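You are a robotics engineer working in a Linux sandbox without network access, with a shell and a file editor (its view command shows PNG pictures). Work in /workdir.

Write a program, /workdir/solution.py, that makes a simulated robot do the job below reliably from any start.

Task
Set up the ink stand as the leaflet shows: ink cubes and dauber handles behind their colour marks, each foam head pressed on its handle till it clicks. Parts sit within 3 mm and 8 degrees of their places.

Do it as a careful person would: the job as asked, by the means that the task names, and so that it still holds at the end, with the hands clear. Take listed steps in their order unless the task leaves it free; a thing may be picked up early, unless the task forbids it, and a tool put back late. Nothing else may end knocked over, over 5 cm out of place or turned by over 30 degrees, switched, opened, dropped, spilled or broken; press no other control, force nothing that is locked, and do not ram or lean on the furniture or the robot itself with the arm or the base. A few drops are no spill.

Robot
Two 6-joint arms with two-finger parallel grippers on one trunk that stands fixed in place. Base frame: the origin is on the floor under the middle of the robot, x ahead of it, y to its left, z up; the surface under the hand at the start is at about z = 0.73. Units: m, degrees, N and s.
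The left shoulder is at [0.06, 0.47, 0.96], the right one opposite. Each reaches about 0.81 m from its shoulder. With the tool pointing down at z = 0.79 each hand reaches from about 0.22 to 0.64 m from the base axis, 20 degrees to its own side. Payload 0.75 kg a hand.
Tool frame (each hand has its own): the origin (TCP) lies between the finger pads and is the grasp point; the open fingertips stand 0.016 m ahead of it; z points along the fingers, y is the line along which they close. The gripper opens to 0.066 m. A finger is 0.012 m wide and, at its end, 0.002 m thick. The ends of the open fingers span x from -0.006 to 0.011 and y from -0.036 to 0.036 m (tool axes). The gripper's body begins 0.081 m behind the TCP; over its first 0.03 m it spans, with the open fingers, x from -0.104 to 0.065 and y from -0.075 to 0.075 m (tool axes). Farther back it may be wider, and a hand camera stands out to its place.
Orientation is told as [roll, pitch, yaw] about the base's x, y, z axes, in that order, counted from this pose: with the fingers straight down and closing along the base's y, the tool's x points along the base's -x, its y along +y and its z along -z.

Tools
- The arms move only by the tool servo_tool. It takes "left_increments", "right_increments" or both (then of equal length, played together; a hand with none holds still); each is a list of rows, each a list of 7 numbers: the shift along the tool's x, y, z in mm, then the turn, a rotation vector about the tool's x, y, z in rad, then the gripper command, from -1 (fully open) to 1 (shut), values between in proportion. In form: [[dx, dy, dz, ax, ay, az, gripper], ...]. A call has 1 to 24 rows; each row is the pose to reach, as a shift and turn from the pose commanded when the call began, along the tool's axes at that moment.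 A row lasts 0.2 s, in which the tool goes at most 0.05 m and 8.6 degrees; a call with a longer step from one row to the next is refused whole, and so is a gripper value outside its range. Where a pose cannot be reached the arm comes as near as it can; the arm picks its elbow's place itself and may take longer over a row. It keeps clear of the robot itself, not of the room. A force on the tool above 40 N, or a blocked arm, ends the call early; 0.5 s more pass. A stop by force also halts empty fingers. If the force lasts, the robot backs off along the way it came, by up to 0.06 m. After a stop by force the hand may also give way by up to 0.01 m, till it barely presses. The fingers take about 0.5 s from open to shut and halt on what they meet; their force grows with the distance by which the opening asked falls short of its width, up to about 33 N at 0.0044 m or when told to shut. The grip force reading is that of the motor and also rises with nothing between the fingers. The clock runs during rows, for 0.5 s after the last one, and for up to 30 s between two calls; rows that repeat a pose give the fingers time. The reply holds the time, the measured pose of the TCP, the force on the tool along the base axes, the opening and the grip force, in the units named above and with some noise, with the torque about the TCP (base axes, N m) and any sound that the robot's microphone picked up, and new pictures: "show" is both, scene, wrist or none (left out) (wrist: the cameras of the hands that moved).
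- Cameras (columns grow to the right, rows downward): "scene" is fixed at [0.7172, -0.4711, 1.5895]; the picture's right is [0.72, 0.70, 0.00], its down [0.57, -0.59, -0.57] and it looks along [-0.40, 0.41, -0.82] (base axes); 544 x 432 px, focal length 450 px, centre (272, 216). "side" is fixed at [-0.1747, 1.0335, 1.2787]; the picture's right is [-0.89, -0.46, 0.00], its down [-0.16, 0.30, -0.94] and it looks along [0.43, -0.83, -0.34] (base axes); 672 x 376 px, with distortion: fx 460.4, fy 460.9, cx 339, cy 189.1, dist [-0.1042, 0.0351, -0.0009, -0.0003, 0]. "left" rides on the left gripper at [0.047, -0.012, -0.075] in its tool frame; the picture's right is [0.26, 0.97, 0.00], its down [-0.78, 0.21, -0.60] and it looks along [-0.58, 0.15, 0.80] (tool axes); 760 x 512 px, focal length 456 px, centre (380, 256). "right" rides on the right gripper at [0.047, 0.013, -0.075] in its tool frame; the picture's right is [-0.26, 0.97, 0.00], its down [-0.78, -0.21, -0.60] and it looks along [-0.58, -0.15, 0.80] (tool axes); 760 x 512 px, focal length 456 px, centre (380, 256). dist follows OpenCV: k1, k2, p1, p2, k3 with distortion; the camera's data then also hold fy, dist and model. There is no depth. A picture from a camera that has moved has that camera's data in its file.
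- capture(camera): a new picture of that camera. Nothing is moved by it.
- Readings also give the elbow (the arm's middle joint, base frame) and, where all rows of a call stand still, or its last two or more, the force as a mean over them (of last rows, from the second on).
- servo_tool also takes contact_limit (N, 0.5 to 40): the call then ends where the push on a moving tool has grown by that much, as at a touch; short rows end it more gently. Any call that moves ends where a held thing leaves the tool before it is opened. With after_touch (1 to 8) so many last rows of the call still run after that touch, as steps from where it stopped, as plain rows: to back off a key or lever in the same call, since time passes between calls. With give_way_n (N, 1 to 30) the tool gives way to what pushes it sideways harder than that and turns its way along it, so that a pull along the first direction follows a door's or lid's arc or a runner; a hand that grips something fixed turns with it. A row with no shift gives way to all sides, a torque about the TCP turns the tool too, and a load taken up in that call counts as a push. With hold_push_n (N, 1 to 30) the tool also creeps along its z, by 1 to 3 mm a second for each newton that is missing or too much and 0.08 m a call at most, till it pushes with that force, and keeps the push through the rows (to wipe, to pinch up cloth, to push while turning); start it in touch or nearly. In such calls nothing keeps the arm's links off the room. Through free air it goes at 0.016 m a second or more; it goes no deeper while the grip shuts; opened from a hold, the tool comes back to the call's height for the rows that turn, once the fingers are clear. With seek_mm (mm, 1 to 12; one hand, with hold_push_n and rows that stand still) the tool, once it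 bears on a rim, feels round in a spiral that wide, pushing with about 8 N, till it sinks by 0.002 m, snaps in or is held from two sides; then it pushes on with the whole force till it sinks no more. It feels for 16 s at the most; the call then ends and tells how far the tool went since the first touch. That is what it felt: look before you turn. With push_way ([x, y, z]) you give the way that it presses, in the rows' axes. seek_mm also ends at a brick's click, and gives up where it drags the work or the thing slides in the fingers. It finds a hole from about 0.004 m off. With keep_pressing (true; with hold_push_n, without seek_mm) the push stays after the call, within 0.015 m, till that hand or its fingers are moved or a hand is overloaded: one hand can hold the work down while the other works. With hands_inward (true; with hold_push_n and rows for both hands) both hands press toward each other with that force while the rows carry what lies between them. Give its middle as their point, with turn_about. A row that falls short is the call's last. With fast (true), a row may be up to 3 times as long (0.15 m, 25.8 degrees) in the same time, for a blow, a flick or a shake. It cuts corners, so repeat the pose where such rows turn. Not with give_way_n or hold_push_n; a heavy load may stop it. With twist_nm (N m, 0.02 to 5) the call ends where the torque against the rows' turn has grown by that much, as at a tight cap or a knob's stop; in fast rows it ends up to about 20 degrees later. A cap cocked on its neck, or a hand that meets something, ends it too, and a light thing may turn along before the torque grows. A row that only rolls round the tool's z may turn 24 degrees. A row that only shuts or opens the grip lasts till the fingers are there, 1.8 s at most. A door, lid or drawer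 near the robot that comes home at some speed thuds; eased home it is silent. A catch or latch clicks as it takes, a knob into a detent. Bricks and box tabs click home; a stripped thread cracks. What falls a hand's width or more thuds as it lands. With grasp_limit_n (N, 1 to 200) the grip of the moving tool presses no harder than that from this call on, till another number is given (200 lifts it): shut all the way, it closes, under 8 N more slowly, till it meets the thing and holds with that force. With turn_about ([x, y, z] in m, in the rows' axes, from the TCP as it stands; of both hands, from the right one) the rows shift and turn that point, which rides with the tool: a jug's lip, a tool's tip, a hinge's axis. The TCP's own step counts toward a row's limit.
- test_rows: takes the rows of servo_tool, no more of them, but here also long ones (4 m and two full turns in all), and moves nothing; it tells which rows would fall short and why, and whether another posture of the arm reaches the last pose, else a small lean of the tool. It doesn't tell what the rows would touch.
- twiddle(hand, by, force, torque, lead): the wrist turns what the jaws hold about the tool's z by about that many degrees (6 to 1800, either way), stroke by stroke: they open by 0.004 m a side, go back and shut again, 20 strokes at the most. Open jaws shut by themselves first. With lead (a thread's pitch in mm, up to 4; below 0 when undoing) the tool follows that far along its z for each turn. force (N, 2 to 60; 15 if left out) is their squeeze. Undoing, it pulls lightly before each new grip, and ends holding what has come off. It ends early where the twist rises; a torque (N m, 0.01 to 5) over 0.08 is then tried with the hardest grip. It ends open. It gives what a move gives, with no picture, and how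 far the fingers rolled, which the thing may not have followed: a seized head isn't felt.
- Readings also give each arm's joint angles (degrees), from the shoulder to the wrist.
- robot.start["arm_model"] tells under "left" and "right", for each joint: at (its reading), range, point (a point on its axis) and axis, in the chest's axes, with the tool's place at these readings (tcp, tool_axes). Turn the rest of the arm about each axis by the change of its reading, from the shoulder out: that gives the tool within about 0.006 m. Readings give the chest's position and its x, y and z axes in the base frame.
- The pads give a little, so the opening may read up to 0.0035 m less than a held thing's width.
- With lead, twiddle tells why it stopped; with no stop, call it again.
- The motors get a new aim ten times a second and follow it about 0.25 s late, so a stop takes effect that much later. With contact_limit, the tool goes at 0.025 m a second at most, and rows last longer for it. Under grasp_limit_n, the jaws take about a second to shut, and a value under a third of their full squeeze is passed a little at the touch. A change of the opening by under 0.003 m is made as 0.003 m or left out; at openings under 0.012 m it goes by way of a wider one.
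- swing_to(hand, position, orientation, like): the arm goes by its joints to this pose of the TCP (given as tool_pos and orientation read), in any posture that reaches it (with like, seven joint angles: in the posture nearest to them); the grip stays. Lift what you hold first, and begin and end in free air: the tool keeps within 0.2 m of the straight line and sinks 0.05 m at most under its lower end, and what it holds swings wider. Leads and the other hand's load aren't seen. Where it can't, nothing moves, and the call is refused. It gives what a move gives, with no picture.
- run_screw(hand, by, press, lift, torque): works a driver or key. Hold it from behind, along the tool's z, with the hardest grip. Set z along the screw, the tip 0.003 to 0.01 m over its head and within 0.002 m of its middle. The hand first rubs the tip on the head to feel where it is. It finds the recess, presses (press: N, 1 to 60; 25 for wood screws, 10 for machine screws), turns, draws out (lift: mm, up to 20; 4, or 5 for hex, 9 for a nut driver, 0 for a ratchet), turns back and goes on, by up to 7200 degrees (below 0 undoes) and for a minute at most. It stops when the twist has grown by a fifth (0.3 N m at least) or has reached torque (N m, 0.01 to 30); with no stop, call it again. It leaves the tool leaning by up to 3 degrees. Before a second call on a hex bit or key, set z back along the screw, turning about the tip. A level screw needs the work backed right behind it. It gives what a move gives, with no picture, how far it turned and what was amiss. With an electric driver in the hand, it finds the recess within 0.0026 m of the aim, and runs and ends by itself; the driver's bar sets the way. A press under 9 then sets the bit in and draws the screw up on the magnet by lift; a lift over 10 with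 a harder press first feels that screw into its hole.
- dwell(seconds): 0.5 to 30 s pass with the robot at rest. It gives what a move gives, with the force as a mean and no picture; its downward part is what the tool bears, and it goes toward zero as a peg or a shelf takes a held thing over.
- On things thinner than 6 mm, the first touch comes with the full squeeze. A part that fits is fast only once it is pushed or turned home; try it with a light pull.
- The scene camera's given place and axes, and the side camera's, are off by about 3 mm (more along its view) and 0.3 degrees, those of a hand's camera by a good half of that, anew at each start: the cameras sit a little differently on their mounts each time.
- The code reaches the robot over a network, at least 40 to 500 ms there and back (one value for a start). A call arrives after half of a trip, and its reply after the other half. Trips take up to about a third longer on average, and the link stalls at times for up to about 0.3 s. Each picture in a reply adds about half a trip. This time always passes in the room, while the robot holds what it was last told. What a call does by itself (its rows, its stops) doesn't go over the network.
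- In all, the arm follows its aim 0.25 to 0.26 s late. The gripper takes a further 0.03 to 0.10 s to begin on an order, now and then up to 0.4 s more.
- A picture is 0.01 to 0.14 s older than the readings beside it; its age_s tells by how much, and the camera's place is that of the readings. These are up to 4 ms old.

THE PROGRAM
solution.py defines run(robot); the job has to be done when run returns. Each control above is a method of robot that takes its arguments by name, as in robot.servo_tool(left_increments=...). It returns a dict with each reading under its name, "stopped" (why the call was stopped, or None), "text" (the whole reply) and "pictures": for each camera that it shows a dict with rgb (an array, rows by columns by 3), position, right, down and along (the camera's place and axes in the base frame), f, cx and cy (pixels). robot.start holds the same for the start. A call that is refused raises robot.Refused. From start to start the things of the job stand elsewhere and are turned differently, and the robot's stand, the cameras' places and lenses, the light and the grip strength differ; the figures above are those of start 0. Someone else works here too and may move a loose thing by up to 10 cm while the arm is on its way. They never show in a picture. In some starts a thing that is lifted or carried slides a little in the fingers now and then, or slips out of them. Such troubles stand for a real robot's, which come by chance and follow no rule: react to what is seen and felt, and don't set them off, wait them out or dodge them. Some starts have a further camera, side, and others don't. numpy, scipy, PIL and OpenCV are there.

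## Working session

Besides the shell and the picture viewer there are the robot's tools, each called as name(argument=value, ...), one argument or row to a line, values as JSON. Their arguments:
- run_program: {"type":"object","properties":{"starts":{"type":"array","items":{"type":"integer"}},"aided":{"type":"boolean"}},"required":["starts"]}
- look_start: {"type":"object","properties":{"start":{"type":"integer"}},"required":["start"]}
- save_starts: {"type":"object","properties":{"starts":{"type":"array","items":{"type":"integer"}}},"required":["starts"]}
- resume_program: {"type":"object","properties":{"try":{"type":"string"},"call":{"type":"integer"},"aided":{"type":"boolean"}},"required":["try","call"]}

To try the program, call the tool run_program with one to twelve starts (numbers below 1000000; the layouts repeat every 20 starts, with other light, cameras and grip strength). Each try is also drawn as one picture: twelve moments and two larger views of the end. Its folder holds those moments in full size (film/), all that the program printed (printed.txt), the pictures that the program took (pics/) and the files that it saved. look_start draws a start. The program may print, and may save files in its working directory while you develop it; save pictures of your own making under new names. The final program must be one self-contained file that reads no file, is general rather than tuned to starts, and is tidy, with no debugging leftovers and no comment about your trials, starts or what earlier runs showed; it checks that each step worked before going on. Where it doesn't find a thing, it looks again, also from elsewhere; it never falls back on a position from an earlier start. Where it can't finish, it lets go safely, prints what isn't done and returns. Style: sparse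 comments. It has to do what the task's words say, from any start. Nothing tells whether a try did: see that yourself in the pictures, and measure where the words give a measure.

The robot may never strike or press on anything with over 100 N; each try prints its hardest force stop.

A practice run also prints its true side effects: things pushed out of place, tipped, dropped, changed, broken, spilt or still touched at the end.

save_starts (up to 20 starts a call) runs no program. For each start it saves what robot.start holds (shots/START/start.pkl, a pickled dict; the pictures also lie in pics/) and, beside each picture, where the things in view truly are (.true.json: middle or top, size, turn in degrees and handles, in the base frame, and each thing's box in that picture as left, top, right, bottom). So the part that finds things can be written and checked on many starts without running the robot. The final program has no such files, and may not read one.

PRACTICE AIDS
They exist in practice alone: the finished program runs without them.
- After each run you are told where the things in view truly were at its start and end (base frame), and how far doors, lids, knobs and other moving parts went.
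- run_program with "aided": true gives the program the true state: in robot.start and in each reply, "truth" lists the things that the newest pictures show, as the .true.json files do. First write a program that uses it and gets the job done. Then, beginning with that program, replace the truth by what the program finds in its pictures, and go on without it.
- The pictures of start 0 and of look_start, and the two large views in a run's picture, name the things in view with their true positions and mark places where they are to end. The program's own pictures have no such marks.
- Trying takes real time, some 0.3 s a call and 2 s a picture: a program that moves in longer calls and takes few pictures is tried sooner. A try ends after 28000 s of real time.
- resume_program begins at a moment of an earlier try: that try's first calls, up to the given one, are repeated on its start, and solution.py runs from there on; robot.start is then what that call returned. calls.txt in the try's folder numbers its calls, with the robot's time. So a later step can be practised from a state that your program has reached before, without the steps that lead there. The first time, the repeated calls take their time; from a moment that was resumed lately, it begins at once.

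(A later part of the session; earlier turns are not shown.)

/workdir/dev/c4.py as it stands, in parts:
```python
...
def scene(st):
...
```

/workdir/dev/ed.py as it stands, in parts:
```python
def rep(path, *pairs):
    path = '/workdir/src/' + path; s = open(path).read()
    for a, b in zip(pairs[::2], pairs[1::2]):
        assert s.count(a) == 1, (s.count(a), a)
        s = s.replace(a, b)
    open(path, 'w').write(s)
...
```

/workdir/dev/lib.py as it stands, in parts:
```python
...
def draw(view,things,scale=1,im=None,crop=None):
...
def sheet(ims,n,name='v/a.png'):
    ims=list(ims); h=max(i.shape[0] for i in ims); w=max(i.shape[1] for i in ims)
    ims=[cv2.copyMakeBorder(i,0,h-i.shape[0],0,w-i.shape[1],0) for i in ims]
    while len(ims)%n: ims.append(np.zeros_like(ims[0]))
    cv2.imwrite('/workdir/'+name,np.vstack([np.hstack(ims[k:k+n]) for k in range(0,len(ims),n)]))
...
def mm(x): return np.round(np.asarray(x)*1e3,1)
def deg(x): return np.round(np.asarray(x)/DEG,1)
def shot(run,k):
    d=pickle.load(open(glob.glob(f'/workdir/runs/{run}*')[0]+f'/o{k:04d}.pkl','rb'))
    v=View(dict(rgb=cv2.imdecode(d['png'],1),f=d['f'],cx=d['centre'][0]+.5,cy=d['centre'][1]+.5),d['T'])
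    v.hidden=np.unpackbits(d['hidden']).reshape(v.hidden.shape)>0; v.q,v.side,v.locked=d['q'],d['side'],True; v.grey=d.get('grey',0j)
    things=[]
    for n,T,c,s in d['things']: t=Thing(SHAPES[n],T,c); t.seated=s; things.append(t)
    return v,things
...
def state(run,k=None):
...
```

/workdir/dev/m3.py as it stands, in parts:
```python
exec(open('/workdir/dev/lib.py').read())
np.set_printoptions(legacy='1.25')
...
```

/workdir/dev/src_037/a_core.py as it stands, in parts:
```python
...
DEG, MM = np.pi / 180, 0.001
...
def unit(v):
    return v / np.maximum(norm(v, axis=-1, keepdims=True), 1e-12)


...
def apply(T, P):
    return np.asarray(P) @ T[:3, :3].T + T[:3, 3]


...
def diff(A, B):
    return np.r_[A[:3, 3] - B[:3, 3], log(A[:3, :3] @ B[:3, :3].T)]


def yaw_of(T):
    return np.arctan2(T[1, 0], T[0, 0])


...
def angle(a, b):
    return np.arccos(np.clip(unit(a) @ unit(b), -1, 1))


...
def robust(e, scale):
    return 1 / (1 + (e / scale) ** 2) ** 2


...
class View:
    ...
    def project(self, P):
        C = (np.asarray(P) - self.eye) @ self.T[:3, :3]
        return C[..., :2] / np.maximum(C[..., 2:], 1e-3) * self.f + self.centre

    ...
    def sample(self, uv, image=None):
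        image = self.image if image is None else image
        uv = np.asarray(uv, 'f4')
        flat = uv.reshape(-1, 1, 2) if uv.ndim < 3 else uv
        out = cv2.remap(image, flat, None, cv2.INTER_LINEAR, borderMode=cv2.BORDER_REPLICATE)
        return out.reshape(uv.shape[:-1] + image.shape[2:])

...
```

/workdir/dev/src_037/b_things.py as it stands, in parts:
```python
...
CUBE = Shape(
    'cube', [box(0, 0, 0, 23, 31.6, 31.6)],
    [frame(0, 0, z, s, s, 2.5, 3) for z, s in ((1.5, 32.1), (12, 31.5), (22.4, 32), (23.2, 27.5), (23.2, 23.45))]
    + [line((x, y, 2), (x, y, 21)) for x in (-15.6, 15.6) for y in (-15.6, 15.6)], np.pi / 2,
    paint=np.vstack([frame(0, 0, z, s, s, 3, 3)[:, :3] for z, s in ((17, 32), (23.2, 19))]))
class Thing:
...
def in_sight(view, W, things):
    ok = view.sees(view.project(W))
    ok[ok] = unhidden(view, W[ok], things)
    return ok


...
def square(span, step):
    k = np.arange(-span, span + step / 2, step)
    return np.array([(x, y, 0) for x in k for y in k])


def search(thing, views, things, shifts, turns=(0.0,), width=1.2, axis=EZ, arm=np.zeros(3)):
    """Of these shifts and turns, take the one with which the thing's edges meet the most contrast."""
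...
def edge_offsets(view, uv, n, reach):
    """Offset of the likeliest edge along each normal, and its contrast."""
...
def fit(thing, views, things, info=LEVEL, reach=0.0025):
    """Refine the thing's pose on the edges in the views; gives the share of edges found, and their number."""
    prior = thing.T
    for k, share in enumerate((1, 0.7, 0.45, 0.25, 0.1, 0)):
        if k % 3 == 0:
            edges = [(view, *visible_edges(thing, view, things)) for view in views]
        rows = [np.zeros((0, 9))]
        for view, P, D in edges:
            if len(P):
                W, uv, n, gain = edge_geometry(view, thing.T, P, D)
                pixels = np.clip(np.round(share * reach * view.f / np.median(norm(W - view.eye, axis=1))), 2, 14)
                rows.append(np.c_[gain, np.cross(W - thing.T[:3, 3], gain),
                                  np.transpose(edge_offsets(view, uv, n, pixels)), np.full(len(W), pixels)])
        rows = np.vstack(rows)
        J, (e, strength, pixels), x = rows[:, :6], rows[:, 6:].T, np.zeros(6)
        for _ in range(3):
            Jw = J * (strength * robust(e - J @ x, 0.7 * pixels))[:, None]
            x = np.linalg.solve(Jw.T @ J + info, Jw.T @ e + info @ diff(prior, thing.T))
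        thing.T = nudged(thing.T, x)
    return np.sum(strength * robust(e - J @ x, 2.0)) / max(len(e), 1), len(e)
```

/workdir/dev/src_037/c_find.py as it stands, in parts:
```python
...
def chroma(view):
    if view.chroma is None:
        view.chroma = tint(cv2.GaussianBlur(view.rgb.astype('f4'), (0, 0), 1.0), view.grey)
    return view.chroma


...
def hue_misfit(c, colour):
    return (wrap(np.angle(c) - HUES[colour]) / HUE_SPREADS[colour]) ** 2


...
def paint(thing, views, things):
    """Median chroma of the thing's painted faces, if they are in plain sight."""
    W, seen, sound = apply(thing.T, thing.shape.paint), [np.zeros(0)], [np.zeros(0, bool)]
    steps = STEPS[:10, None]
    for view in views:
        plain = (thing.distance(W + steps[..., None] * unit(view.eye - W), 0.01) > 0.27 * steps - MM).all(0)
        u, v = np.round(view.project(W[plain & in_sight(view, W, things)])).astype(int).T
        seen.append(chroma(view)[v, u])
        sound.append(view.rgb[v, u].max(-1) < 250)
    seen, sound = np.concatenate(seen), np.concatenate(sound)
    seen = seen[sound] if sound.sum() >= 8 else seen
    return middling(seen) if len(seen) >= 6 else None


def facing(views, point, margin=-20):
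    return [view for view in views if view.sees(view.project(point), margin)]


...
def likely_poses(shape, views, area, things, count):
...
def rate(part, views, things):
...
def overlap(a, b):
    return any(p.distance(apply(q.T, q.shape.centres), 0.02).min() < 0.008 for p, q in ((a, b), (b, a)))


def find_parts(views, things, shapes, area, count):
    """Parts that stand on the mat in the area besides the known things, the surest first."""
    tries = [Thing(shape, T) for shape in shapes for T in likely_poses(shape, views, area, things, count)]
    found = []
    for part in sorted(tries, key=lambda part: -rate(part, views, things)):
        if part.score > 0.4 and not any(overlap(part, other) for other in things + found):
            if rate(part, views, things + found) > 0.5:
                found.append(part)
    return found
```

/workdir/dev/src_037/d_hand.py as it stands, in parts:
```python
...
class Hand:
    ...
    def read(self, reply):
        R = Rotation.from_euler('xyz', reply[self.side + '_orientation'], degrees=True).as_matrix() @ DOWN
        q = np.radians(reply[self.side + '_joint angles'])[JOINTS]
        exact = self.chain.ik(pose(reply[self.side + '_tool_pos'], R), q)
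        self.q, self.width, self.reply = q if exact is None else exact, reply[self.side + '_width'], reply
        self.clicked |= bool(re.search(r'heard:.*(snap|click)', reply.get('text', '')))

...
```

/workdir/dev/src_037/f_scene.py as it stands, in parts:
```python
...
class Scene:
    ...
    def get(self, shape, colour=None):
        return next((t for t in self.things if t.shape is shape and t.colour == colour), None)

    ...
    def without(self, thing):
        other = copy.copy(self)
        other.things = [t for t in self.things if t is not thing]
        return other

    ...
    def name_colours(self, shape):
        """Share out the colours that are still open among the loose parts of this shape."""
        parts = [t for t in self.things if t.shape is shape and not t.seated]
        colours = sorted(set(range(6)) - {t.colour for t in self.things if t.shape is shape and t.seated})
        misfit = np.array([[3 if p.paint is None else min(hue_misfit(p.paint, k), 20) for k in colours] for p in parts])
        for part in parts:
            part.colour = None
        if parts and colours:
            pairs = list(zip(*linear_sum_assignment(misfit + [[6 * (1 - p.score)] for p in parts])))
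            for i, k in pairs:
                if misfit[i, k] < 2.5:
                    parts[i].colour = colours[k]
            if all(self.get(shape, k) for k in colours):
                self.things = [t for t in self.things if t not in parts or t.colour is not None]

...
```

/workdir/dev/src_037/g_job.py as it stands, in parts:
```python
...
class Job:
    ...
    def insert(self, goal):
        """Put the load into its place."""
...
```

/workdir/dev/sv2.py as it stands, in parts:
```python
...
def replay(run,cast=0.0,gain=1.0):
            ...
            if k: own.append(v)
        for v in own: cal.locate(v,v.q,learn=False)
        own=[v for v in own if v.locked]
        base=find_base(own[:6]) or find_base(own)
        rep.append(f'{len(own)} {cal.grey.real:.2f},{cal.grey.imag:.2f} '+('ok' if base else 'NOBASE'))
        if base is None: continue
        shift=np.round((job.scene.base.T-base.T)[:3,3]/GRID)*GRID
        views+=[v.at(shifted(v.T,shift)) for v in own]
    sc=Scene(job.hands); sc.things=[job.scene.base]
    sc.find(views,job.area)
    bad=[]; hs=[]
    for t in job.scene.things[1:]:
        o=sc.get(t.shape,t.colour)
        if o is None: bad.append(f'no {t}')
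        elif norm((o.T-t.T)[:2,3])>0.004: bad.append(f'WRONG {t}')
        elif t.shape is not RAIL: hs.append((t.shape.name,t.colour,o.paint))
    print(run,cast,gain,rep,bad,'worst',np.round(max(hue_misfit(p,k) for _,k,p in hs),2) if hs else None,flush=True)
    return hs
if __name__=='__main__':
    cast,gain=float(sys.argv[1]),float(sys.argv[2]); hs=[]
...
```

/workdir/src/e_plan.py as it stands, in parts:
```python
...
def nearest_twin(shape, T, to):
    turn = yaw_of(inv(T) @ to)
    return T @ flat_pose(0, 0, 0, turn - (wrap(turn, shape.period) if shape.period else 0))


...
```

```bash
cd /workdir && cat src/a_core.py
```

```text
"""Sets up the ink stand in the leaflet's order: rail, handles, foam heads, ink cubes.

The hand cameras are calibrated on the mat's grid. Things are found by fitting their edges to the
pictures, and each is looked at again before it is taken, in the fingers, and in its place.
"""
import collections
import contextlib
import copy
import functools
import itertools
import re
from dataclasses import dataclass

import cv2
import numpy as np
from numpy.linalg import inv, norm
from scipy import ndimage
from scipy.optimize import linear_sum_assignment
from scipy.spatial.transform import Rotation

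DEG, MM = np.pi / 180, 0.001
EX, EY, EZ = np.eye(3)
DOWN = np.diag([-1.0, 1.0, -1.0])
JOINTS = [0, 1, 3, 4, 5, 6]
GRID = 0.02
MAT_Z = 0.739
OPPONENT = np.array([[0.33, 0.34, 0.33], [1.2, -1.2, 0], [0.6, 0.6, -1.2]], 'f4')


# ---------------------------------------------------------------- geometry

def rot(w):
    return cv2.Rodrigues(np.asarray(w, float))[0]


def log(R):
    return Rotation.from_matrix(R).as_rotvec()


def unit(v):
    return v / np.maximum(norm(v, axis=-1, keepdims=True), 1e-12)


def pose(p=(0, 0, 0), R=np.eye(3)):
    T = np.eye(4)
    T[:3, :3], T[:3, 3] = R, p
    return T


def flat_pose(x, y, z=0.0, yaw=0.0):
    return pose((x, y, z), rot(EZ * yaw))


def apply(T, P):
    return np.asarray(P) @ T[:3, :3].T + T[:3, 3]


def shifted(T, d):
    return pose(T[:3, 3] + d, T[:3, :3])


def nudged(T, x):
    return pose(T[:3, 3] + x[:3], rot(x[3:]) @ T[:3, :3])


def diff(A, B):
    return np.r_[A[:3, 3] - B[:3, 3], log(A[:3, :3] @ B[:3, :3].T)]


def yaw_of(T):
    return np.arctan2(T[1, 0], T[0, 0])


def wrap(a, period=2 * np.pi):
    return (a + period / 2) % period - period / 2


def angle(a, b):
    return np.arccos(np.clip(unit(a) @ unit(b), -1, 1))


def turn_onto(a, b):
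    return rot(unit(np.cross(a, b) + 1e-10 * EX) * angle(a, b))


def robust(e, scale):
    return 1 / (1 + (e / scale) ** 2) ** 2


class Chain:
    def __init__(self, start, side):
        model = start['arm_model'][side]
        chest = np.array([0, 0, start['chest position'][2]])
        self.at = np.radians(model['at'])[JOINTS]
        self.limits = np.radians(model['range'])[JOINTS]
        self.points = np.array(model['point'])[JOINTS] + chest
        self.axes = unit(np.array(model['axis'])[JOINTS])
        axes = Rotation.from_matrix(np.array(model['tool_axes']).T).as_matrix()
        self.tool = pose(np.array(model['tcp']) + chest, axes)
        self.shoulder = self.points[1]
        self.hand_length = norm(self.tool[:3, 3] - self.points[4])

    def frames(self, q):
        R, t, axes, points = np.eye(3), np.zeros(3), np.empty((6, 3)), np.empty((6, 3))
        for i in range(6):
            axes[i], points[i] = R @ self.axes[i], R @ self.points[i] + t
            R = R @ rot(self.axes[i] * (q[i] - self.at[i]))
            t = points[i] - R @ self.points[i]
        return pose(t, R) @ self.tool, axes, points

    def fk(self, q):
        return self.frames(q)[0]

    def jacobian(self, q):
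        T, axes, points = self.frames(q)
        return T, np.vstack([np.cross(axes, T[:3, 3] - points).T, axes.T])

    def ik(self, T, q):
        q = np.array(q, float)
        for _ in range(50):
            now, J = self.jacobian(q)
            e = diff(T, now)
            if np.abs(e).max() < 2e-6:
                return q
            step = np.linalg.solve(J.T @ J + 1e-6 * np.eye(6), J.T @ e)
            q += step * min(1, 0.35 / np.abs(step).max())
        return None


# ---------------------------------------------------------------- pictures

def camera_pose(pic):
    axes = np.array([pic['right'], pic['down'], pic['along']]).T
    return pose(pic['position'], Rotation.from_matrix(axes).as_matrix())


class View:
    """A picture with the pose T of its camera in the mat's frame (z = 0 on the mat)."""

    def __init__(self, pic, T):
        self.rgb, self.T = np.ascontiguousarray(pic['rgb']), T
        self.f, self.centre = pic['f'], np.array([pic['cx'], pic['cy']]) - 0.5
        self.image = cv2.GaussianBlur(self.rgb.astype('f4') @ OPPONENT.T, (0, 0), 0.8)
        self.hidden, self.chroma = np.zeros(self.rgb.shape[:2], bool), None
        self.grey = 0j  # the tint that the mat has for this camera

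    @property
    def eye(self):
        return self.T[:3, 3]

    def at(self, T):
        other = copy.copy(self)
        other.T = T
        return other

    def local_rays(self, uv):
        return np.c_[(np.atleast_2d(uv) - self.centre) / self.f, np.ones(len(np.atleast_2d(uv)))]

    def project(self, P):
        C = (np.asarray(P) - self.eye) @ self.T[:3, :3]
        return C[..., :2] / np.maximum(C[..., 2:], 1e-3) * self.f + self.centre

    def on_plane(self, uv, z):
        d = self.local_rays(uv) @ self.T[:3, :3].T
        return self.eye + d * (z - self.eye[2]) / np.minimum(d[:, 2:], -1e-3)

    def sample(self, uv, image=None):
        image = self.image if image is None else image
        uv = np.asarray(uv, 'f4')
        flat = uv.reshape(-1, 1, 2) if uv.ndim < 3 else uv
        out = cv2.remap(image, flat, None, cv2.INTER_LINEAR, borderMode=cv2.BORDER_REPLICATE)
        return out.reshape(uv.shape[:-1] + image.shape[2:])

    def sees(self, uv, margin=4):
        h, w = self.hidden.shape
        u, v = uv[..., 0], uv[..., 1]
        inside = (u > margin) & (u < w - 1 - margin) & (v > margin) & (v < h - 1 - margin)
        return inside & ~self.hidden[np.clip(v + 0.5, 0, h - 1).astype(int),
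                                     np.clip(u + 0.5, 0, w - 1).astype(int)]


def tint(rgb, grey=0j):
    """Hue and saturation as a complex number, counted from this grey. A burnt-out channel counts as the brightest."""
    levels = np.log(rgb + 8) - np.array([grey.real / 2, -grey.real / 2, -grey.imag], 'f4')
    r, g, b = np.moveaxis(np.where(rgb > 248, levels.max(-1, keepdims=True), levels), -1, 0)
    return (r - g) + 1j * ((r + g) / 2 - b)


def middling(tints):
    return np.median(tints.real) + 1j * np.median(tints.imag)


def likeliest_grey(tints):
    """The commonest tint, with cool ones preferred to those of paper and wood."""
    tints = np.r_[tints[::len(tints) // 300 + 1], 0]
    return tints[((np.abs(tints[:, None] - tints) < 0.04).sum(1) * np.exp(-4 * tints.imag)).argmax()]


def grid_ridges(view, tolerance):
    """Points and normals of the thin bright lines on the grey mat, and the mat's tint there."""
    G = cv2.GaussianBlur(np.log(view.rgb.astype('f4').mean(2) + 10), (0, 0), 1.2)
    gx, gy = (cv2.Sobel(G, cv2.CV_32F, *o) / 8 for o in ((1, 0), (0, 1)))
    xx, xy, yy = (cv2.Sobel(G, cv2.CV_32F, *o) / 4 for o in ((2, 0), (1, 1), (0, 2)))
    low = (xx + yy) / 2 - np.hypot((xx - yy) / 2, xy)
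    w = np.maximum(-low, 0) * (xx + yy < 0)
    th = np.arctan2(cv2.GaussianBlur(-2 * xy * w, (0, 0), 2.5),
                    cv2.GaussianBlur((yy - xx) * w, (0, 0), 2.5)) / 2
    nx, ny = np.cos(th), np.sin(th)
    bend = xx * nx * nx + 2 * xy * nx * ny + yy * ny * ny
    t = -(gx * nx + gy * ny) / np.minimum(bend, -1e-6)
    ground = cv2.medianBlur(view.rgb, 7).astype('f4')
    grey = (np.abs(tint(ground, view.grey)) < tolerance) & (ground[..., 1] > 35) & (ground[..., 1] < 225)
    ok = cv2.erode((grey & ~view.hidden).astype('u1'), np.ones((5, 5), 'u1'), borderValue=0) > 0
    ok &= (bend < -0.005) & (bend < 0.8 * low) & (np.abs(t * nx) < 0.55) & (np.abs(t * ny) < 0.55)
    v, u = np.nonzero(ok)
    n = np.c_[nx[ok], ny[ok]]
    uv = np.c_[u, v] + t[ok][:, None] * n
    if len(uv) == 0:
        return uv, n, np.zeros(0)
    keep = np.linspace(0, len(uv) - 1, min(len(uv), 30000)).astype(int)
    uv, n = uv[keep], n[keep]
    before, at, after = (view.sample(uv + k * n, G) for k in (-4, 0, 4))
    lo, hi = at - np.maximum(before, after), at - np.minimum(before, after)
    keep = (lo > 0.018) & (lo > 0.4 * hi)
    return uv[keep], n[keep], tint(view.sample(uv, ground))[keep]


def line_planes(view, uv, n):
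    return unit(np.cross(view.local_rays(uv), np.c_[-n[:, 1], n[:, 0], np.zeros(len(n))]))


def refine_on_grid(view, uv, n, T, prior, info, scales):
    """Camera pose that puts the ridge points on grid lines: (pose, information, share, count)."""
    rays, planes = view.local_rays(uv), line_planes(view, uv, n)
    M = planes @ T[:3, :3].T
    across = (np.abs(M[:, 1]) >= np.abs(M[:, 0])).astype(int)
    keep = (np.abs(M[:, :2]).min(1) < 0.09) & ((rays @ T[2, :3]) < -0.3)
    rays, across = rays[keep], across[keep]
    if len(rays) < 60:
        return None
    i, E = np.arange(len(rays)), np.eye(3)[across]
    for scale in scales:
        d = rays @ T[:3, :3].T
        s = (d[:, :2] / -d[:, 2:])[i, across]
        slope = (E + s[:, None] * EZ) / -d[:, 2:]
        pixel = T[2, 3] * norm((slope @ T[:3, :3])[:, :2], axis=1) / view.f
        e = wrap(T[:2, 3][across] + T[2, 3] * s, GRID) / pixel
        J = np.c_[E + s[:, None] * EZ, T[2, 3] * np.cross(d, slope)] / pixel[:, None]
        Jw = J * robust(e, scale)[:, None] * 0.5
        T = nudged(T, np.linalg.solve(Jw.T @ J + info, info @ diff(prior, T) - Jw.T @ e))
    return T, Jw.T @ J, np.mean(np.abs(e) < 1), np.sum(np.abs(e) < 1)


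def search_grid(view, uv, n, T):
    """Lock onto the grid from a pose that may be off by several degrees."""
    if len(uv) < 400:
        return None
    planes, R = line_planes(view, uv, n), T[:3, :3]
    line = np.cross(planes @ R.T, EZ)
    R = rot(-EZ * np.angle(np.exp(4j * np.arctan2(line[:, 1], line[:, 0])).sum()) / 4) @ R
    for scale in (0.15, 0.1, 0.07, 0.05, 0.035, 0.035, 0.025, 0.025):
        M = planes @ R.T
        E = np.eye(3)[(np.abs(M[:, 1]) < np.abs(M[:, 0])).astype(int)]
        e, J = (M * E).sum(1), np.cross(M, E)
        Jw = J * robust(e, scale)[:, None]
        R = rot(-np.linalg.solve(Jw.T @ J + 0.1 * np.eye(3), Jw.T @ e)) @ R
    keep = np.nonzero((np.abs(e) < 0.08) & (view.local_rays(uv) @ R[2] < -0.3))[0]
    if len(keep) < 300:
        return None
    keep = keep[np.linspace(0, len(keep) - 1, 700).astype(int)]
    rays, across = view.local_rays(uv[keep]), E[keep, 0].astype(int)
    heights = T[2, 3] + np.arange(-0.024, 0.025, 0.002)
    best = (0, None)
    for a in np.arange(-3, 3.1, 0.5) * DEG:
        for b in np.arange(-3, 3.1, 0.5) * DEG:
            Q = rot((a, b, 0)) @ R
            d = rays @ Q.T
            s = (d[:, :2] / -d[:, 2:])[np.arange(len(d)), across]
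            sums = np.exp(2j * np.pi / GRID * heights[:, None] * s) @ np.eye(2)[across]
            k = np.abs(sums).sum(1).argmax()
            if np.abs(sums[k]).sum() > best[0]:
                xy = T[:2, 3] + wrap(-np.angle(sums[k]) / (2 * np.pi) * GRID - T[:2, 3], GRID)
                best = np.abs(sums[k]).sum(), pose((*xy, heights[k]), Q)
    return refine_on_grid(view, uv, n, best[1], best[1], np.eye(6), (3, 2, 1.5, 1, 0.7, 0.5, 0.5))


class Calibration:
    """True tool and camera poses in the mat's frame from the joint readings.

    x: joint offsets (6), shift and turn of the arm's foot (6), of the camera's mount (6)."""
    PRIOR = np.r_[np.array([0.01, 0.7, 0.7, 4, 2.5, 4]) * DEG, 0.05, 0.05, 0.008, 0.3 * DEG, 0.3 * DEG,
                  10 * DEG, [0.002] * 3, [0.2 * DEG] * 3]
    PLAY = np.diag(np.r_[[0.0007] * 3, [0.17 * DEG] * 3] ** 2)

    def __init__(self, chain, mount):
        self.chain, self.nominal_mount = chain, mount
        self.x, self.P = np.zeros(18), np.diag(self.PRIOR ** 2)
        self.count, self.grey = 0, 0j

    def foot(self, x=None):
        x = self.x if x is None else x
        return pose(x[6:9] + self.chain.shoulder - EZ * MAT_Z, rot(x[9:12])) @ pose(-self.chain.shoulder)

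    def mount(self, x=None):
        return nudged(self.nominal_mount, (self.x if x is None else x)[12:])

    def tool(self, q, x=None):
        x = self.x if x is None else x
        return self.foot(x) @ self.chain.fk(q + x[:6])

    def joints(self, T, near):
        q = self.chain.ik(inv(self.foot()) @ T, near + self.x[:6])
        return None if q is None else q - self.x[:6]

    def camera(self, q, x=None):
        x = self.x if x is None else x
        T = self.tool(q, x) @ self.mount(x)
        return T, np.array([diff(self.tool(q, y) @ self.mount(y), T) for y in x + 1e-5 * np.eye(18)]).T / 1e-5

    def learn(self, q, seen, info):
        x, noise = self.x, self.PLAY + inv(info + np.eye(6))
        for _ in range(3 if self.count < 6 else 1):
            T, H = self.camera(q, x)
            K = self.P @ H.T @ inv(H @ self.P @ H.T + noise)
            x = self.x + K @ (diff(seen, T) + H @ (x - self.x))
        self.x, self.P = x, self.P - K @ H @ self.P
        self.count += 1

    def locate(self, view, q, learn=True):
        """Set the view's pose from the readings and the mat's grid."""
        T, H = self.camera(q)
        info = inv(H @ self.P @ H.T + self.PLAY)
        view.T, view.reckoned, view.locked, view.firm = T, T, False, False
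        view.grey = self.grey if self.count else likeliest_grey(grid_ridges(view, 0.45)[2])
        uv, n, tints = grid_ridges(view, 0.16)
        fit = None
        if self.count >= 2 and len(uv):
            fit = refine_on_grid(view, uv, n, T, T, info, (8, 6, 4, 3, 2, 1.5, 1, 0.7, 0.5, 0.5))
        if (fit is None or fit[2] < 0.8) and self.count < 8:
            fit = search_grid(view, uv, n, T)
        if fit is None or fit[2] < (0.7 if fit[3] > 600 else 0.76) or fit[3] < 150:
            return
        options = [shifted(fit[0], (i * GRID, j * GRID, 0)) for i in (-1, 0, 1) for j in (-1, 0, 1)]
        misfits = [diff(o, T) @ info @ diff(o, T) for o in options]
        if min(misfits) < (150 if fit[3] > 600 else 20):
            view.T, view.locked = options[np.argmin(misfits)], True
            view.firm = fit[3] > 600 and min(misfits) < 60
            if learn and view.firm:
                self.learn(q, view.T, fit[1])
                on_line = np.abs(wrap(view.on_plane(uv, 0)[:, :2], GRID)).min(1) < 0.0005
                view.grey = self.grey = self.grey + (middling(tints[on_line]) - self.grey) / self.count
```

```bash
cd /workdir && ls runs/037_start420023/o00[0-5]*.pkl && cat > dev/t2.py <<'E'
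exec(open('/workdir/dev/lib.py').read())
run='037_start420023'
job=state(run,614); y=job.scene.get(CUBE,2); print(mm(y.T[:3,3]),deg(yaw_of(y.T)))
d=glob.glob(f'runs/{run}*')[0]
ims=[]
for f in sorted(glob.glob(d+'/o*.pkl')):
    k=int(f[-8:-4])
    if k>617: break
    v,things=shot(run,k)
    if not facing([v],y.middle,10): continue
    t=copy.copy(y); others=[o for o in things if not (o.shape is CUBE and o.colour==2)]
    q,c=fit(t,[v],others)
    p=paint(t,[v],others)
    print(k,v.side,round(q,2),c,p and (int(np.angle(p)/DEG),round(abs(p),2)),round(unit(v.eye-y.middle)[2],2),mm(norm(v.eye-y.middle)))
    a=draw(v,[],2,crop=(y.middle,55)); cv2.putText(a,str(k),(2,14),0,0.5,(0,0,255)); ims.append(a)
sheet(ims[:24],6)
E
python dev/t2.py
```

```text
runs/037_start420023/o0030.pkl
runs/037_start420023/o0032.pkl
runs/037_start420023/o0035.pkl
runs/037_start420023/o0037.pkl
runs/037_start420023/o0039.pkl
runs/037_start420023/o0042.pkl
runs/037_start420023/o0044.pkl
runs/037_start420023/o0046.pkl
runs/037_start420023/o0049.pkl
runs/037_start420023/o0051.pkl
runs/037_start420023/o0053.pkl
runs/037_start420023/o0056.pkl
runs/037_start420023/o0059.pkl
[289.2 321.5  -0. ] 84.7
35 left 0.63 164 (85, np.float64(0.1)) 0.99 289.7
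39 left 0.67 194 (85, np.float64(0.09)) 0.99 287.6
49 left 0.75 103 (84, np.float64(0.09)) 0.94 307.8
325 right 0.38 153 (67, np.float64(0.18)) 0.18 631.1
423 left 0.6 194 (81, np.float64(0.09)) 0.99 287.0
425 left 0.48 63 (79, np.float64(0.11)) 0.83 342.4
429 left 0.64 194 (83, np.float64(0.1)) 0.98 292.3
480 left 0.59 194 (79, np.float64(1.16)) 0.76 374.7
617 left 0.6 189 (83, np.float64(0.1)) 0.89 141.2
```

View /workdir/v/a.png

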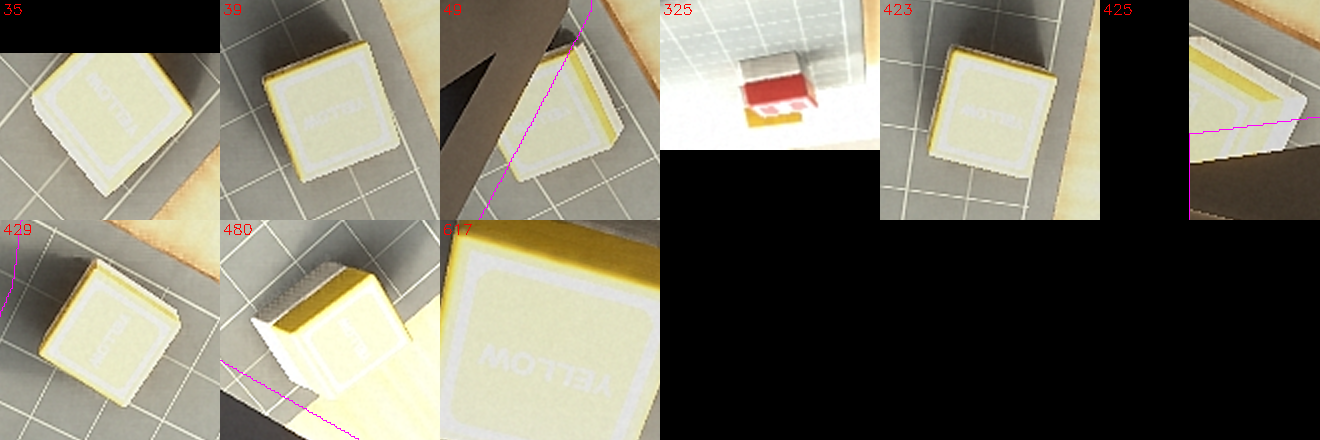

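```bash
cd /workdir && R="037_start420023 $(ls -d runs/034* runs/035* | sed 's/runs\///' | head -14 | tr '\n' ' ')"; echo $R > /tmp/R; (timeout 570 python dev/sv2.py 0 1.0 $R > /tmp/old10.txt 2>&1 &) ; timeout 570 python dev/sv2.py 0 1.3 $R > /tmp/old13.txt 2>&1; sleep 5; cat /tmp/old10.txt /tmp/old13.txt | cut -c1-200
```

```text
037_start420023 0.0 1.0 ['12 -0.01,0.06 ok', '12 -0.03,0.03 ok'] [] worst 0.57
034_start100191 0.0 1.0 ['6 0.01,0.07 ok', '7 0.13,0.19 ok'] [] worst 0.89
034_start200003 0.0 1.0 ['7 0.05,0.10 ok', '7 0.11,0.17 ok'] [] worst 0.37
034_start200012 0.0 1.0 ['6 -0.06,-0.02 ok', '6 -0.04,-0.02 ok'] [] worst 0.55
034_start200013 0.0 1.0 ['6 -0.06,-0.06 ok', '7 -0.10,-0.08 ok'] [] worst 0.53
034_start200021 0.0 1.0 ['6 -0.01,0.05 ok', '7 -0.06,-0.02 ok'] [] worst 0.57
034_start200031 0.0 1.0 ['6 -0.11,-0.13 ok', '7 -0.18,-0.19 ok'] [] worst 0.28
034_start200032 0.0 1.0 ['6 -0.04,0.02 ok', '6 -0.00,0.09 ok'] [] worst 0.3
034_start200035 0.0 1.0 ['6 0.01,0.00 ok', '6 -0.05,-0.03 ok'] [] worst 0.35
034_start200062 0.0 1.0 ['6 -0.08,-0.11 ok', '6 -0.16,-0.16 ok'] [] worst 0.51
034_start200087 0.0 1.0 ['8 -0.05,-0.01 ok', '7 -0.01,0.05 ok'] [] worst 0.34
034_start200090 0.0 1.0 ['7 -0.07,-0.02 ok', '7 -0.11,-0.06 ok'] [] worst 0.23
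034_start200099 0.0 1.0 ['6 -0.03,-0.01 ok', '7 -0.04,0.00 ok'] [] worst 0.33
035_start300000 0.0 1.0 ['7 -0.06,-0.05 ok', '6 -0.03,-0.00 ok'] [] worst 0.48
035_start300021 0.0 1.0 ['6 0.02,0.05 ok', '9 0.02,0.04 ok'] [] worst 0.36
handle 24±0.7 1.26 | 55±1.5 1.22 | 79±1.2 1.28 | 150±2.8 0.67 | 243±2.1 0.85 | 314±1.6 0.71
head 27±0.8 0.73 | 48±2.0 0.65 | 74±1.9 0.58 | 140±1.8 0.31 | 255±1.2 0.37 | 317±4.0 0.34
cube 25±1.1 0.96 | 55±3.8 0.74 | 79±4.5 0.68 | 151±2.0 0.58 | 242±2.1 0.76 | 316±1.6 0.65
037_start420023 0.0 1.3 ['12 -0.00,0.06 ok', '12 -0.03,0.03 ok'] [] worst 0.22
034_start100191 0.0 1.3 ['6 0.00,0.08 ok', '7 0.13,0.20 ok'] [] worst 0.51
034_start200003 0.0 1.3 ['7 0.05,0.10 ok', '7 0.11,0.17 ok'] ['no yellow cube'] worst 0.26
034_start200012 0.0 1.3 ['6 -0.06,-0.03 ok', '6 -0.04,-0.02 ok'] [] worst 0.54
034_start200013 0.0 1.3 ['6 -0.07,-0.06 ok', '7 -0.10,-0.09 ok'] [] worst 0.25
034_start200021 0.0 1.3 ['6 -0.02,0.04 ok', '7 -0.07,-0.02 ok'] ['no yellow cube'] worst 1.33
034_start200031 0.0 1.3 ['6 -0.12,-0.13 ok', '7 -0.19,-0.19 ok'] [] worst 0.47
034_start200032 0.0 1.3 ['6 -0.04,0.02 ok', '6 -0.00,0.09 ok'] [] worst 0.35
034_start200035 0.0 1.3 ['6 0.01,0.00 ok', '6 -0.05,-0.03 ok'] [] worst 0.45
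034_start200062 0.0 1.3 ['6 -0.08,-0.11 ok', '6 -0.16,-0.16 ok'] [] worst 0.41
034_start200087 0.0 1.3 ['8 -0.05,-0.01 ok', '7 -0.01,0.06 ok'] [] worst 0.59
034_start200090 0.0 1.3 ['7 -0.07,-0.02 ok', '7 -0.11,-0.06 ok'] [] worst 0.59
034_start200099 0.0 1.3 ['6 -0.04,-0.01 ok', '7 -0.04,0.00 ok'] ['no yellow cube'] worst 0.76
035_start300000 0.0 1.3 ['7 -0.06,-0.05 ok', '6 -0.04,-0.02 ok'] [] worst 0.91
035_start300021 0.0 1.3 ['6 0.02,0.05 ok', '9 0.01,0.04 ok'] [] worst 0.48
handle 24±0.8 1.30 | 56±2.4 1.25 | 79±3.0 1.30 | 150±3.0 0.69 | 242±1.9 0.87 | 315±1.6 0.73
head 27±0.9 0.82 | 46±1.9 0.62 | 72±2.6 0.58 | 142±1.1 0.36 | 255±1.2 0.38 | 316±3.3 0.35
cube 26±1.5 0.81 | 51±3.0 1.01 | 75±2.0 0.92 | 152±3.1 0.57 | 244±2.1 0.76 | 316±5.7 0.67
```

```bash
cd /workdir && python - <<'E'
exec(open('/workdir/dev/ed.py').read())
rep('a_core.py','''        self.grey = 0j  # the tint that the mat has for this camera
''','''        self.grey = 0j  # the tint that the mat has for this camera
        smooth = cv2.blur(self.rgb, (3, 3))
        self.burnt = smooth > np.maximum(np.percentile(smooth[::3, ::3], 99.8, (0, 1)) - 7, 195)  # in each channel
        self.blank = cv2.erode(self.burnt.all(-1).astype('f4'), np.ones((3, 3), 'u1'))
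''')
rep('c_find.py','''        u, v = np.round(view.project(W[plain & in_sight(view, W, things)])).astype(int).T
        seen.append(chroma(view)[v, u])
        sound.append(view.rgb[v, u].max(-1) < 250)
    seen, sound = np.concatenate(seen), np.concatenate(sound)
    seen = seen[sound] if sound.sum() >= 8 else seen
''','''        u, v = np.round(view.project(W[plain & in_sight(view, W, things)])).astype(int).T
        seen.append(chroma(view)[v, u])
        burnt.append(view.burnt[v, u].sum(-1))
    seen, burnt = np.concatenate(seen), np.concatenate(burnt)
    washed = (seen * np.maximum(burnt, 1))[burnt < 3]
    seen = seen[burnt == 0] if np.sum(burnt == 0) >= 8 else washed
''','W, seen, sound = apply(thing.T, thing.shape.paint), [np.zeros(0)], [np.zeros(0, bool)]','W, seen, burnt = apply(thing.T, thing.shape.paint), [np.zeros(0)], [np.zeros(0)]')
rep('b_things.py','''        rows = [np.zeros((0, 9))]
''','''        rows, blank = [np.zeros((0, 9))], 0
''','''                                  np.transpose(edge_offsets(view, uv, n, pixels)), np.full(len(W), pixels)])
''','''                                  np.transpose(edge_offsets(view, uv, n, pixels)), np.full(len(W), pixels)])
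                blank += view.sample(uv, view.blank).sum()
''','''    return np.sum(strength * robust(e - J @ x, 2.0)) / max(len(e), 1), len(e)''','''    return np.sum(strength * robust(e - J @ x, 2.0)) / max(len(e) - 0.75 * blank, 1), len(e)''')
rep('f_scene.py','''        misfit = np.array([[3 if p.paint is None else min(hue_misfit(p.paint, k), 20) for k in colours] for p in parts])
''','''        blind = 2 if len(parts) == len(colours) and sum(p.paint is None for p in parts) == 1 else 3
        misfit = np.array([[blind if p.paint is None else min(hue_misfit(p.paint, k), 20) for k in colours]
                           for p in parts])
''')
E
python dev/t2.py; R=$(cat /tmp/R); (timeout 550 python dev/sv2.py 0 1.0 $R > /tmp/new10.txt 2>&1 &) ; timeout 550 python dev/sv2.py 0 1.3 $R > /tmp/new13.txt 2>&1; sleep 5; cat /tmp/new10.txt /tmp/new13.txt | sed "s/\['[^]]*ok'\]//" | cut -c1-200
```

```text
[289.2 321.5  -0. ] 84.7
35 left 0.63 164 (85, np.float64(0.1)) 0.99 289.7
39 left 0.67 194 (72, np.float64(0.52)) 0.99 287.6
49 left 0.75 103 (84, np.float64(0.56)) 0.94 307.8
325 right 0.46 153 (73, np.float64(0.25)) 0.18 631.1
423 left 0.6 194 (75, np.float64(0.48)) 0.99 287.0
425 left 0.48 63 (76, np.float64(0.11)) 0.83 342.4
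429 left 0.65 194 (77, np.float64(0.44)) 0.98 292.3
480 left 0.59 194 (79, np.float64(1.16)) 0.76 374.7
617 left 0.6 189 (82, np.float64(0.1)) 0.89 141.2
037_start420023 0.0 1.0  [] worst 0.21
034_start100191 0.0 1.0  [] worst 0.26
034_start200003 0.0 1.0  [] worst 0.39
034_start200012 0.0 1.0  [] worst 0.48
034_start200013 0.0 1.0  [] worst 0.12
034_start200021 0.0 1.0  [] worst 0.38
034_start200031 0.0 1.0  [] worst 0.29
034_start200032 0.0 1.0  [] worst 0.3
034_start200035 0.0 1.0  [] worst 0.36
034_start200062 0.0 1.0  [] worst 0.51
034_start200087 0.0 1.0  [] worst 0.16
034_start200090 0.0 1.0  [] worst 0.37
034_start200099 0.0 1.0  [] worst 0.3
035_start300000 0.0 1.0  [] worst 0.21
035_start300021 0.0 1.0  [] worst 0.35
handle 24±0.7 1.26 | 55±1.4 1.22 | 79±1.2 1.28 | 150±2.8 0.67 | 243±2.1 0.85 | 314±1.6 0.71
head 27±0.8 0.72 | 47±1.5 0.62 | 74±2.1 0.61 | 140±1.8 0.31 | 255±1.1 0.37 | 317±4.1 0.33
cube 25±1.2 0.94 | 51±3.5 0.76 | 75±2.2 0.81 | 151±1.9 0.56 | 242±2.4 0.76 | 316±1.6 0.65
037_start420023 0.0 1.3  [] worst 0.45
034_start100191 0.0 1.3  [] worst 0.6
034_start200003 0.0 1.3  ['no yellow cube'] worst 0.55
034_start200012 0.0 1.3  [] worst 0.29
034_start200013 0.0 1.3  [] worst 0.47
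034_start200021 0.0 1.3  [] worst 1.19
034_start200031 0.0 1.3  [] worst 0.51
034_start200032 0.0 1.3  [] worst 0.44
034_start200035 0.0 1.3  [] worst 0.45
034_start200062 0.0 1.3  [] worst 0.44
034_start200087 0.0 1.3  [] worst 0.2
034_start200090 0.0 1.3  [] worst 0.52
034_start200099 0.0 1.3  ['no yellow cube'] worst 0.21
035_start300000 0.0 1.3  [] worst 0.44
035_start300021 0.0 1.3  [] worst 0.44
handle 24±0.7 1.30 | 55±3.1 1.24 | 79±3.0 1.30 | 150±3.1 0.68 | 242±1.9 0.87 | 315±1.7 0.73
head 27±0.8 0.61 | 46±3.6 0.42 | 72±5.5 0.43 | 140±1.6 0.32 | 256±1.5 0.36 | 317±3.8 0.34
cube 26±1.9 0.80 | 51±3.0 1.01 | 75±4.3 0.91 | 152±3.2 0.55 | 244±2.1 0.74 | 317±3.4 0.66
```

```bash
cd /workdir && cat > dev/t3.py <<'E'
import sys; sys.path.insert(0,'/workdir/dev')
src=open('/workdir/dev/sv2.py').read().split("if __name__")[0].replace("    sc=Scene(job.hands)","    return job,views\n    sc=Scene(job.hands)")
exec(src)
ims=[]
for run,gain in (('034_start200003',1.3),('034_start200099',1.3),('037_start420023',1.0)):
    job,views=replay(run,0,gain)
    y=job.scene.get(CUBE,2) or state(run,614).scene.get(CUBE,2); others=job.scene.without(y).things
    t=copy.copy(y); print(run,'rate',rate(t,views,others),t.paint)
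    L=likely_poses(CUBE,views,job.area,[job.scene.base],26); print([i for i,T in enumerate(L) if norm((T-y.T)[:2,3])<0.004])
    for v in facing(views,y.middle,0)[:3]:
        t=copy.copy(y); q,c=fit(t,[v],others); p=paint(t,[v],others)
        u=np.round(v.project(apply(y.T,np.array([0.005,0.007,0.023])))).astype(int)
        print('  ',round(q,2),c,p,np.percentile(cv2.blur(v.rgb,(3,3))[::3,::3],99.8,(0,1)),cv2.blur(v.rgb,(5,5))[min(u[1],511),min(u[0],759)])
        ims.append(draw(v,[],2,crop=(y.middle,55)))
        w=copy.copy(v); w.rgb=(v.burnt*255).astype('u1'); ims.append(draw(w,[],2,crop=(y.middle,55)))
sheet(ims,6)
E
python dev/t3.py
```

```text
034_start200003 rate 0.5891059618067467 (0.24184679985046387+1.0497233867645264j)
[5]
   0.66 122 (0.25424695014953613+1.1259362697601318j) [255. 255. 255.] [255 255 223]
   0.52 194 (0.22513723373413086+0.9423384666442871j) [255. 255. 255.] [255 255 250]
034_start200099 rate 0.554394876361657 (0.10783100128173828+0.5894546508789062j)
[5]
   0.57 196 (0.24899005889892578+1.1866393089294434j) [255. 255. 255.] [255 255 255]
   0.55 194 0.5025424957275391j [255. 255. 255.] [255 255 255]
037_start420023 rate 0.6363490884424069 (0.07292938232421875+0.5373215675354004j)
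[5]
   0.62 194 (0.2280585765838623+0.8065185546875j) [231. 226. 213.] [223 222 192]
   0.63 164 (0.006182670593261719+0.09878158569335938j) [238. 235. 214.] [227 227 193]
   0.66 194 (0.1583080291748047+0.4949221611022949j) [224. 219. 204.] [214 214 184]
```

View /workdir/v/a.png

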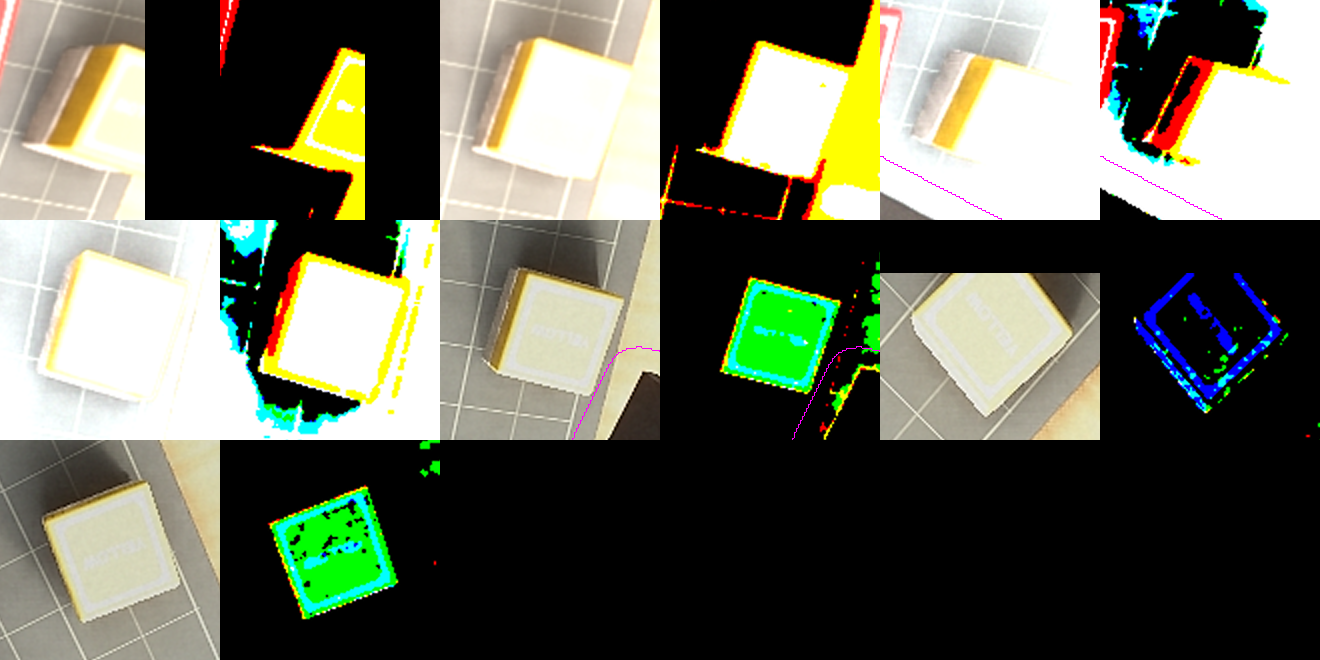

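```bash
cd /workdir && cat > dev/t3.py <<'E'
import sys; sys.path.insert(0,'/workdir/dev')
src=open('/workdir/dev/sv2.py').read().split("if __name__")[0].replace("    sc=Scene(job.hands)","    return job,views\n    sc=Scene(job.hands)")
exec(src)
ims=[]
for run,gain in (('034_start200003',1.3),('034_start200099',1.3)):
    job,views=replay(run,0,gain)
    y=job.scene.get(CUBE,2) or state(run,614).scene.get(CUBE,2); others=job.scene.without(y).things
    L=likely_poses(CUBE,views,job.area,[job.scene.base],26)
    for T in L:
        if norm((T-y.T)[:2,3])<0.006:
            t=Thing(CUBE,T); print(mm(diff(T,nearest_twin(CUBE,y.T,T))[:2]),deg(diff(T,nearest_twin(CUBE,y.T,T))[5]))
            for k in range(3): print(rate(t,views,others),t.paint,mm(diff(t.T,nearest_twin(CUBE,y.T,T))[:2]),deg(diff(t.T,nearest_twin(CUBE,y.T,T))[5]))
            for v in facing(views,y.middle,0)[:3]: ims.append(draw(v,[t],4,crop=(y.middle,45)))
sheet(ims,4)
E
python dev/t3.py
```

```text
[-0.4 -2.2] 0.1
0.43135644562619635 (0.19194746017456055+0.6316816806793213j) [-0.1 -2.3] -0.4
0.4304112417445246 (0.19194746017456055+0.6316816806793213j) [-0.1 -2.3] -0.5
0.4289844217937443 (0.20461416244506836+0.6797451972961426j) [-0.1 -2.2] -0.6
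[-1.  -2.2] -0.7
0.4883826486560551 (0.2541384696960449+0.9659790992736816j) [-1.  -2.3] 0.7
0.4883315048777938 (0.2541384696960449+0.9659790992736816j) [-1.  -2.3] 0.8
0.4927657421460563 (0.2541384696960449+0.9659790992736816j) [-1.  -2.3] 0.7
```

View /workdir/v/a.png

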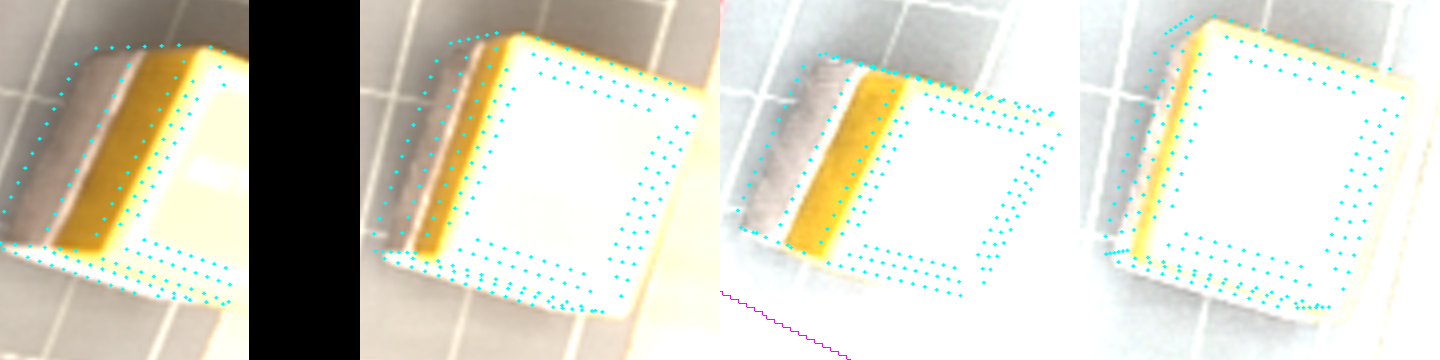

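```bash
cd /workdir && python - <<'E'
exec(open('/workdir/dev/ed.py').read())
rep('a_core.py','99.8, (0, 1)) - 7, 195)','99.8, (0, 1)) - 12, 195)')
rep('c_find.py','''        if part.score > 0.4 and not any(overlap(part, other) for other in things + found):
''','''        if part.score > 0.35 and not any(overlap(part, other) for other in things + found):
            if part.score < 0.6:
                search(part, facing(views, part.middle), things + found, square(0.003, 0.001))
''')
E
R=$(cat /tmp/R); (timeout 570 python dev/sv2.py 0 1.0 $R > /tmp/new10.txt 2>&1 &) ; timeout 570 python dev/sv2.py 0 1.3 $R > /tmp/new13.txt 2>&1; sleep 5; cat /tmp/new10.txt /tmp/new13.txt | sed "s/\['[^]]*ok'\]//" | cut -c1-200
```

```text
037_start420023 0.0 1.0  [] worst 0.19
034_start100191 0.0 1.0  [] worst 0.45
034_start200003 0.0 1.0  [] worst 0.45
034_start200012 0.0 1.0  [] worst 0.62
034_start200013 0.0 1.0  [] worst 0.28
034_start200021 0.0 1.0  [] worst 0.36
034_start200031 0.0 1.0  [] worst 0.29
034_start200032 0.0 1.0  [] worst 0.3
034_start200035 0.0 1.0  [] worst 0.3
034_start200062 0.0 1.0  [] worst 0.51
034_start200087 0.0 1.0  [] worst 0.16
034_start200090 0.0 1.0  [] worst 0.34
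034_start200099 0.0 1.0  [] worst 0.4
035_start300000 0.0 1.0  [] worst 0.34
035_start300021 0.0 1.0  [] worst 0.38
handle 24±0.7 1.26 | 55±1.4 1.22 | 79±1.1 1.28 | 150±2.8 0.67 | 243±2.1 0.85 | 314±1.6 0.71
head 27±0.6 0.74 | 47±1.5 0.62 | 73±2.3 0.61 | 140±1.8 0.31 | 255±1.1 0.36 | 317±4.1 0.33
cube 25±1.1 0.95 | 51±3.1 0.84 | 75±1.9 0.84 | 151±1.9 0.56 | 242±2.5 0.77 | 316±1.7 0.65
037_start420023 0.0 1.3  [] worst 0.42
034_start100191 0.0 1.3  [] worst 0.65
034_start200003 0.0 1.3  [] worst 0.25
034_start200012 0.0 1.3  [] worst 0.29
034_start200013 0.0 1.3  [] worst 0.48
034_start200021 0.0 1.3  [] worst 1.19
034_start200031 0.0 1.3  [] worst 0.53
034_start200032 0.0 1.3  [] worst 0.4
034_start200035 0.0 1.3  [] worst 0.83
034_start200062 0.0 1.3  [] worst 0.44
034_start200087 0.0 1.3  [] worst 0.4
034_start200090 0.0 1.3  [] worst 0.56
034_start200099 0.0 1.3  [] worst 0.17
035_start300000 0.0 1.3  [] worst 0.44
035_start300021 0.0 1.3  [] worst 0.45
handle 24±0.7 1.30 | 55±3.1 1.24 | 79±3.0 1.30 | 150±3.1 0.68 | 242±2.0 0.87 | 315±1.7 0.73
head 27±0.9 0.63 | 45±2.9 0.42 | 71±4.6 0.44 | 141±1.5 0.34 | 256±1.4 0.35 | 317±3.7 0.34
cube 26±1.7 0.82 | 51±3.0 0.97 | 76±4.0 0.91 | 152±3.2 0.55 | 244±2.2 0.76 | 316±3.8 0.66
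```

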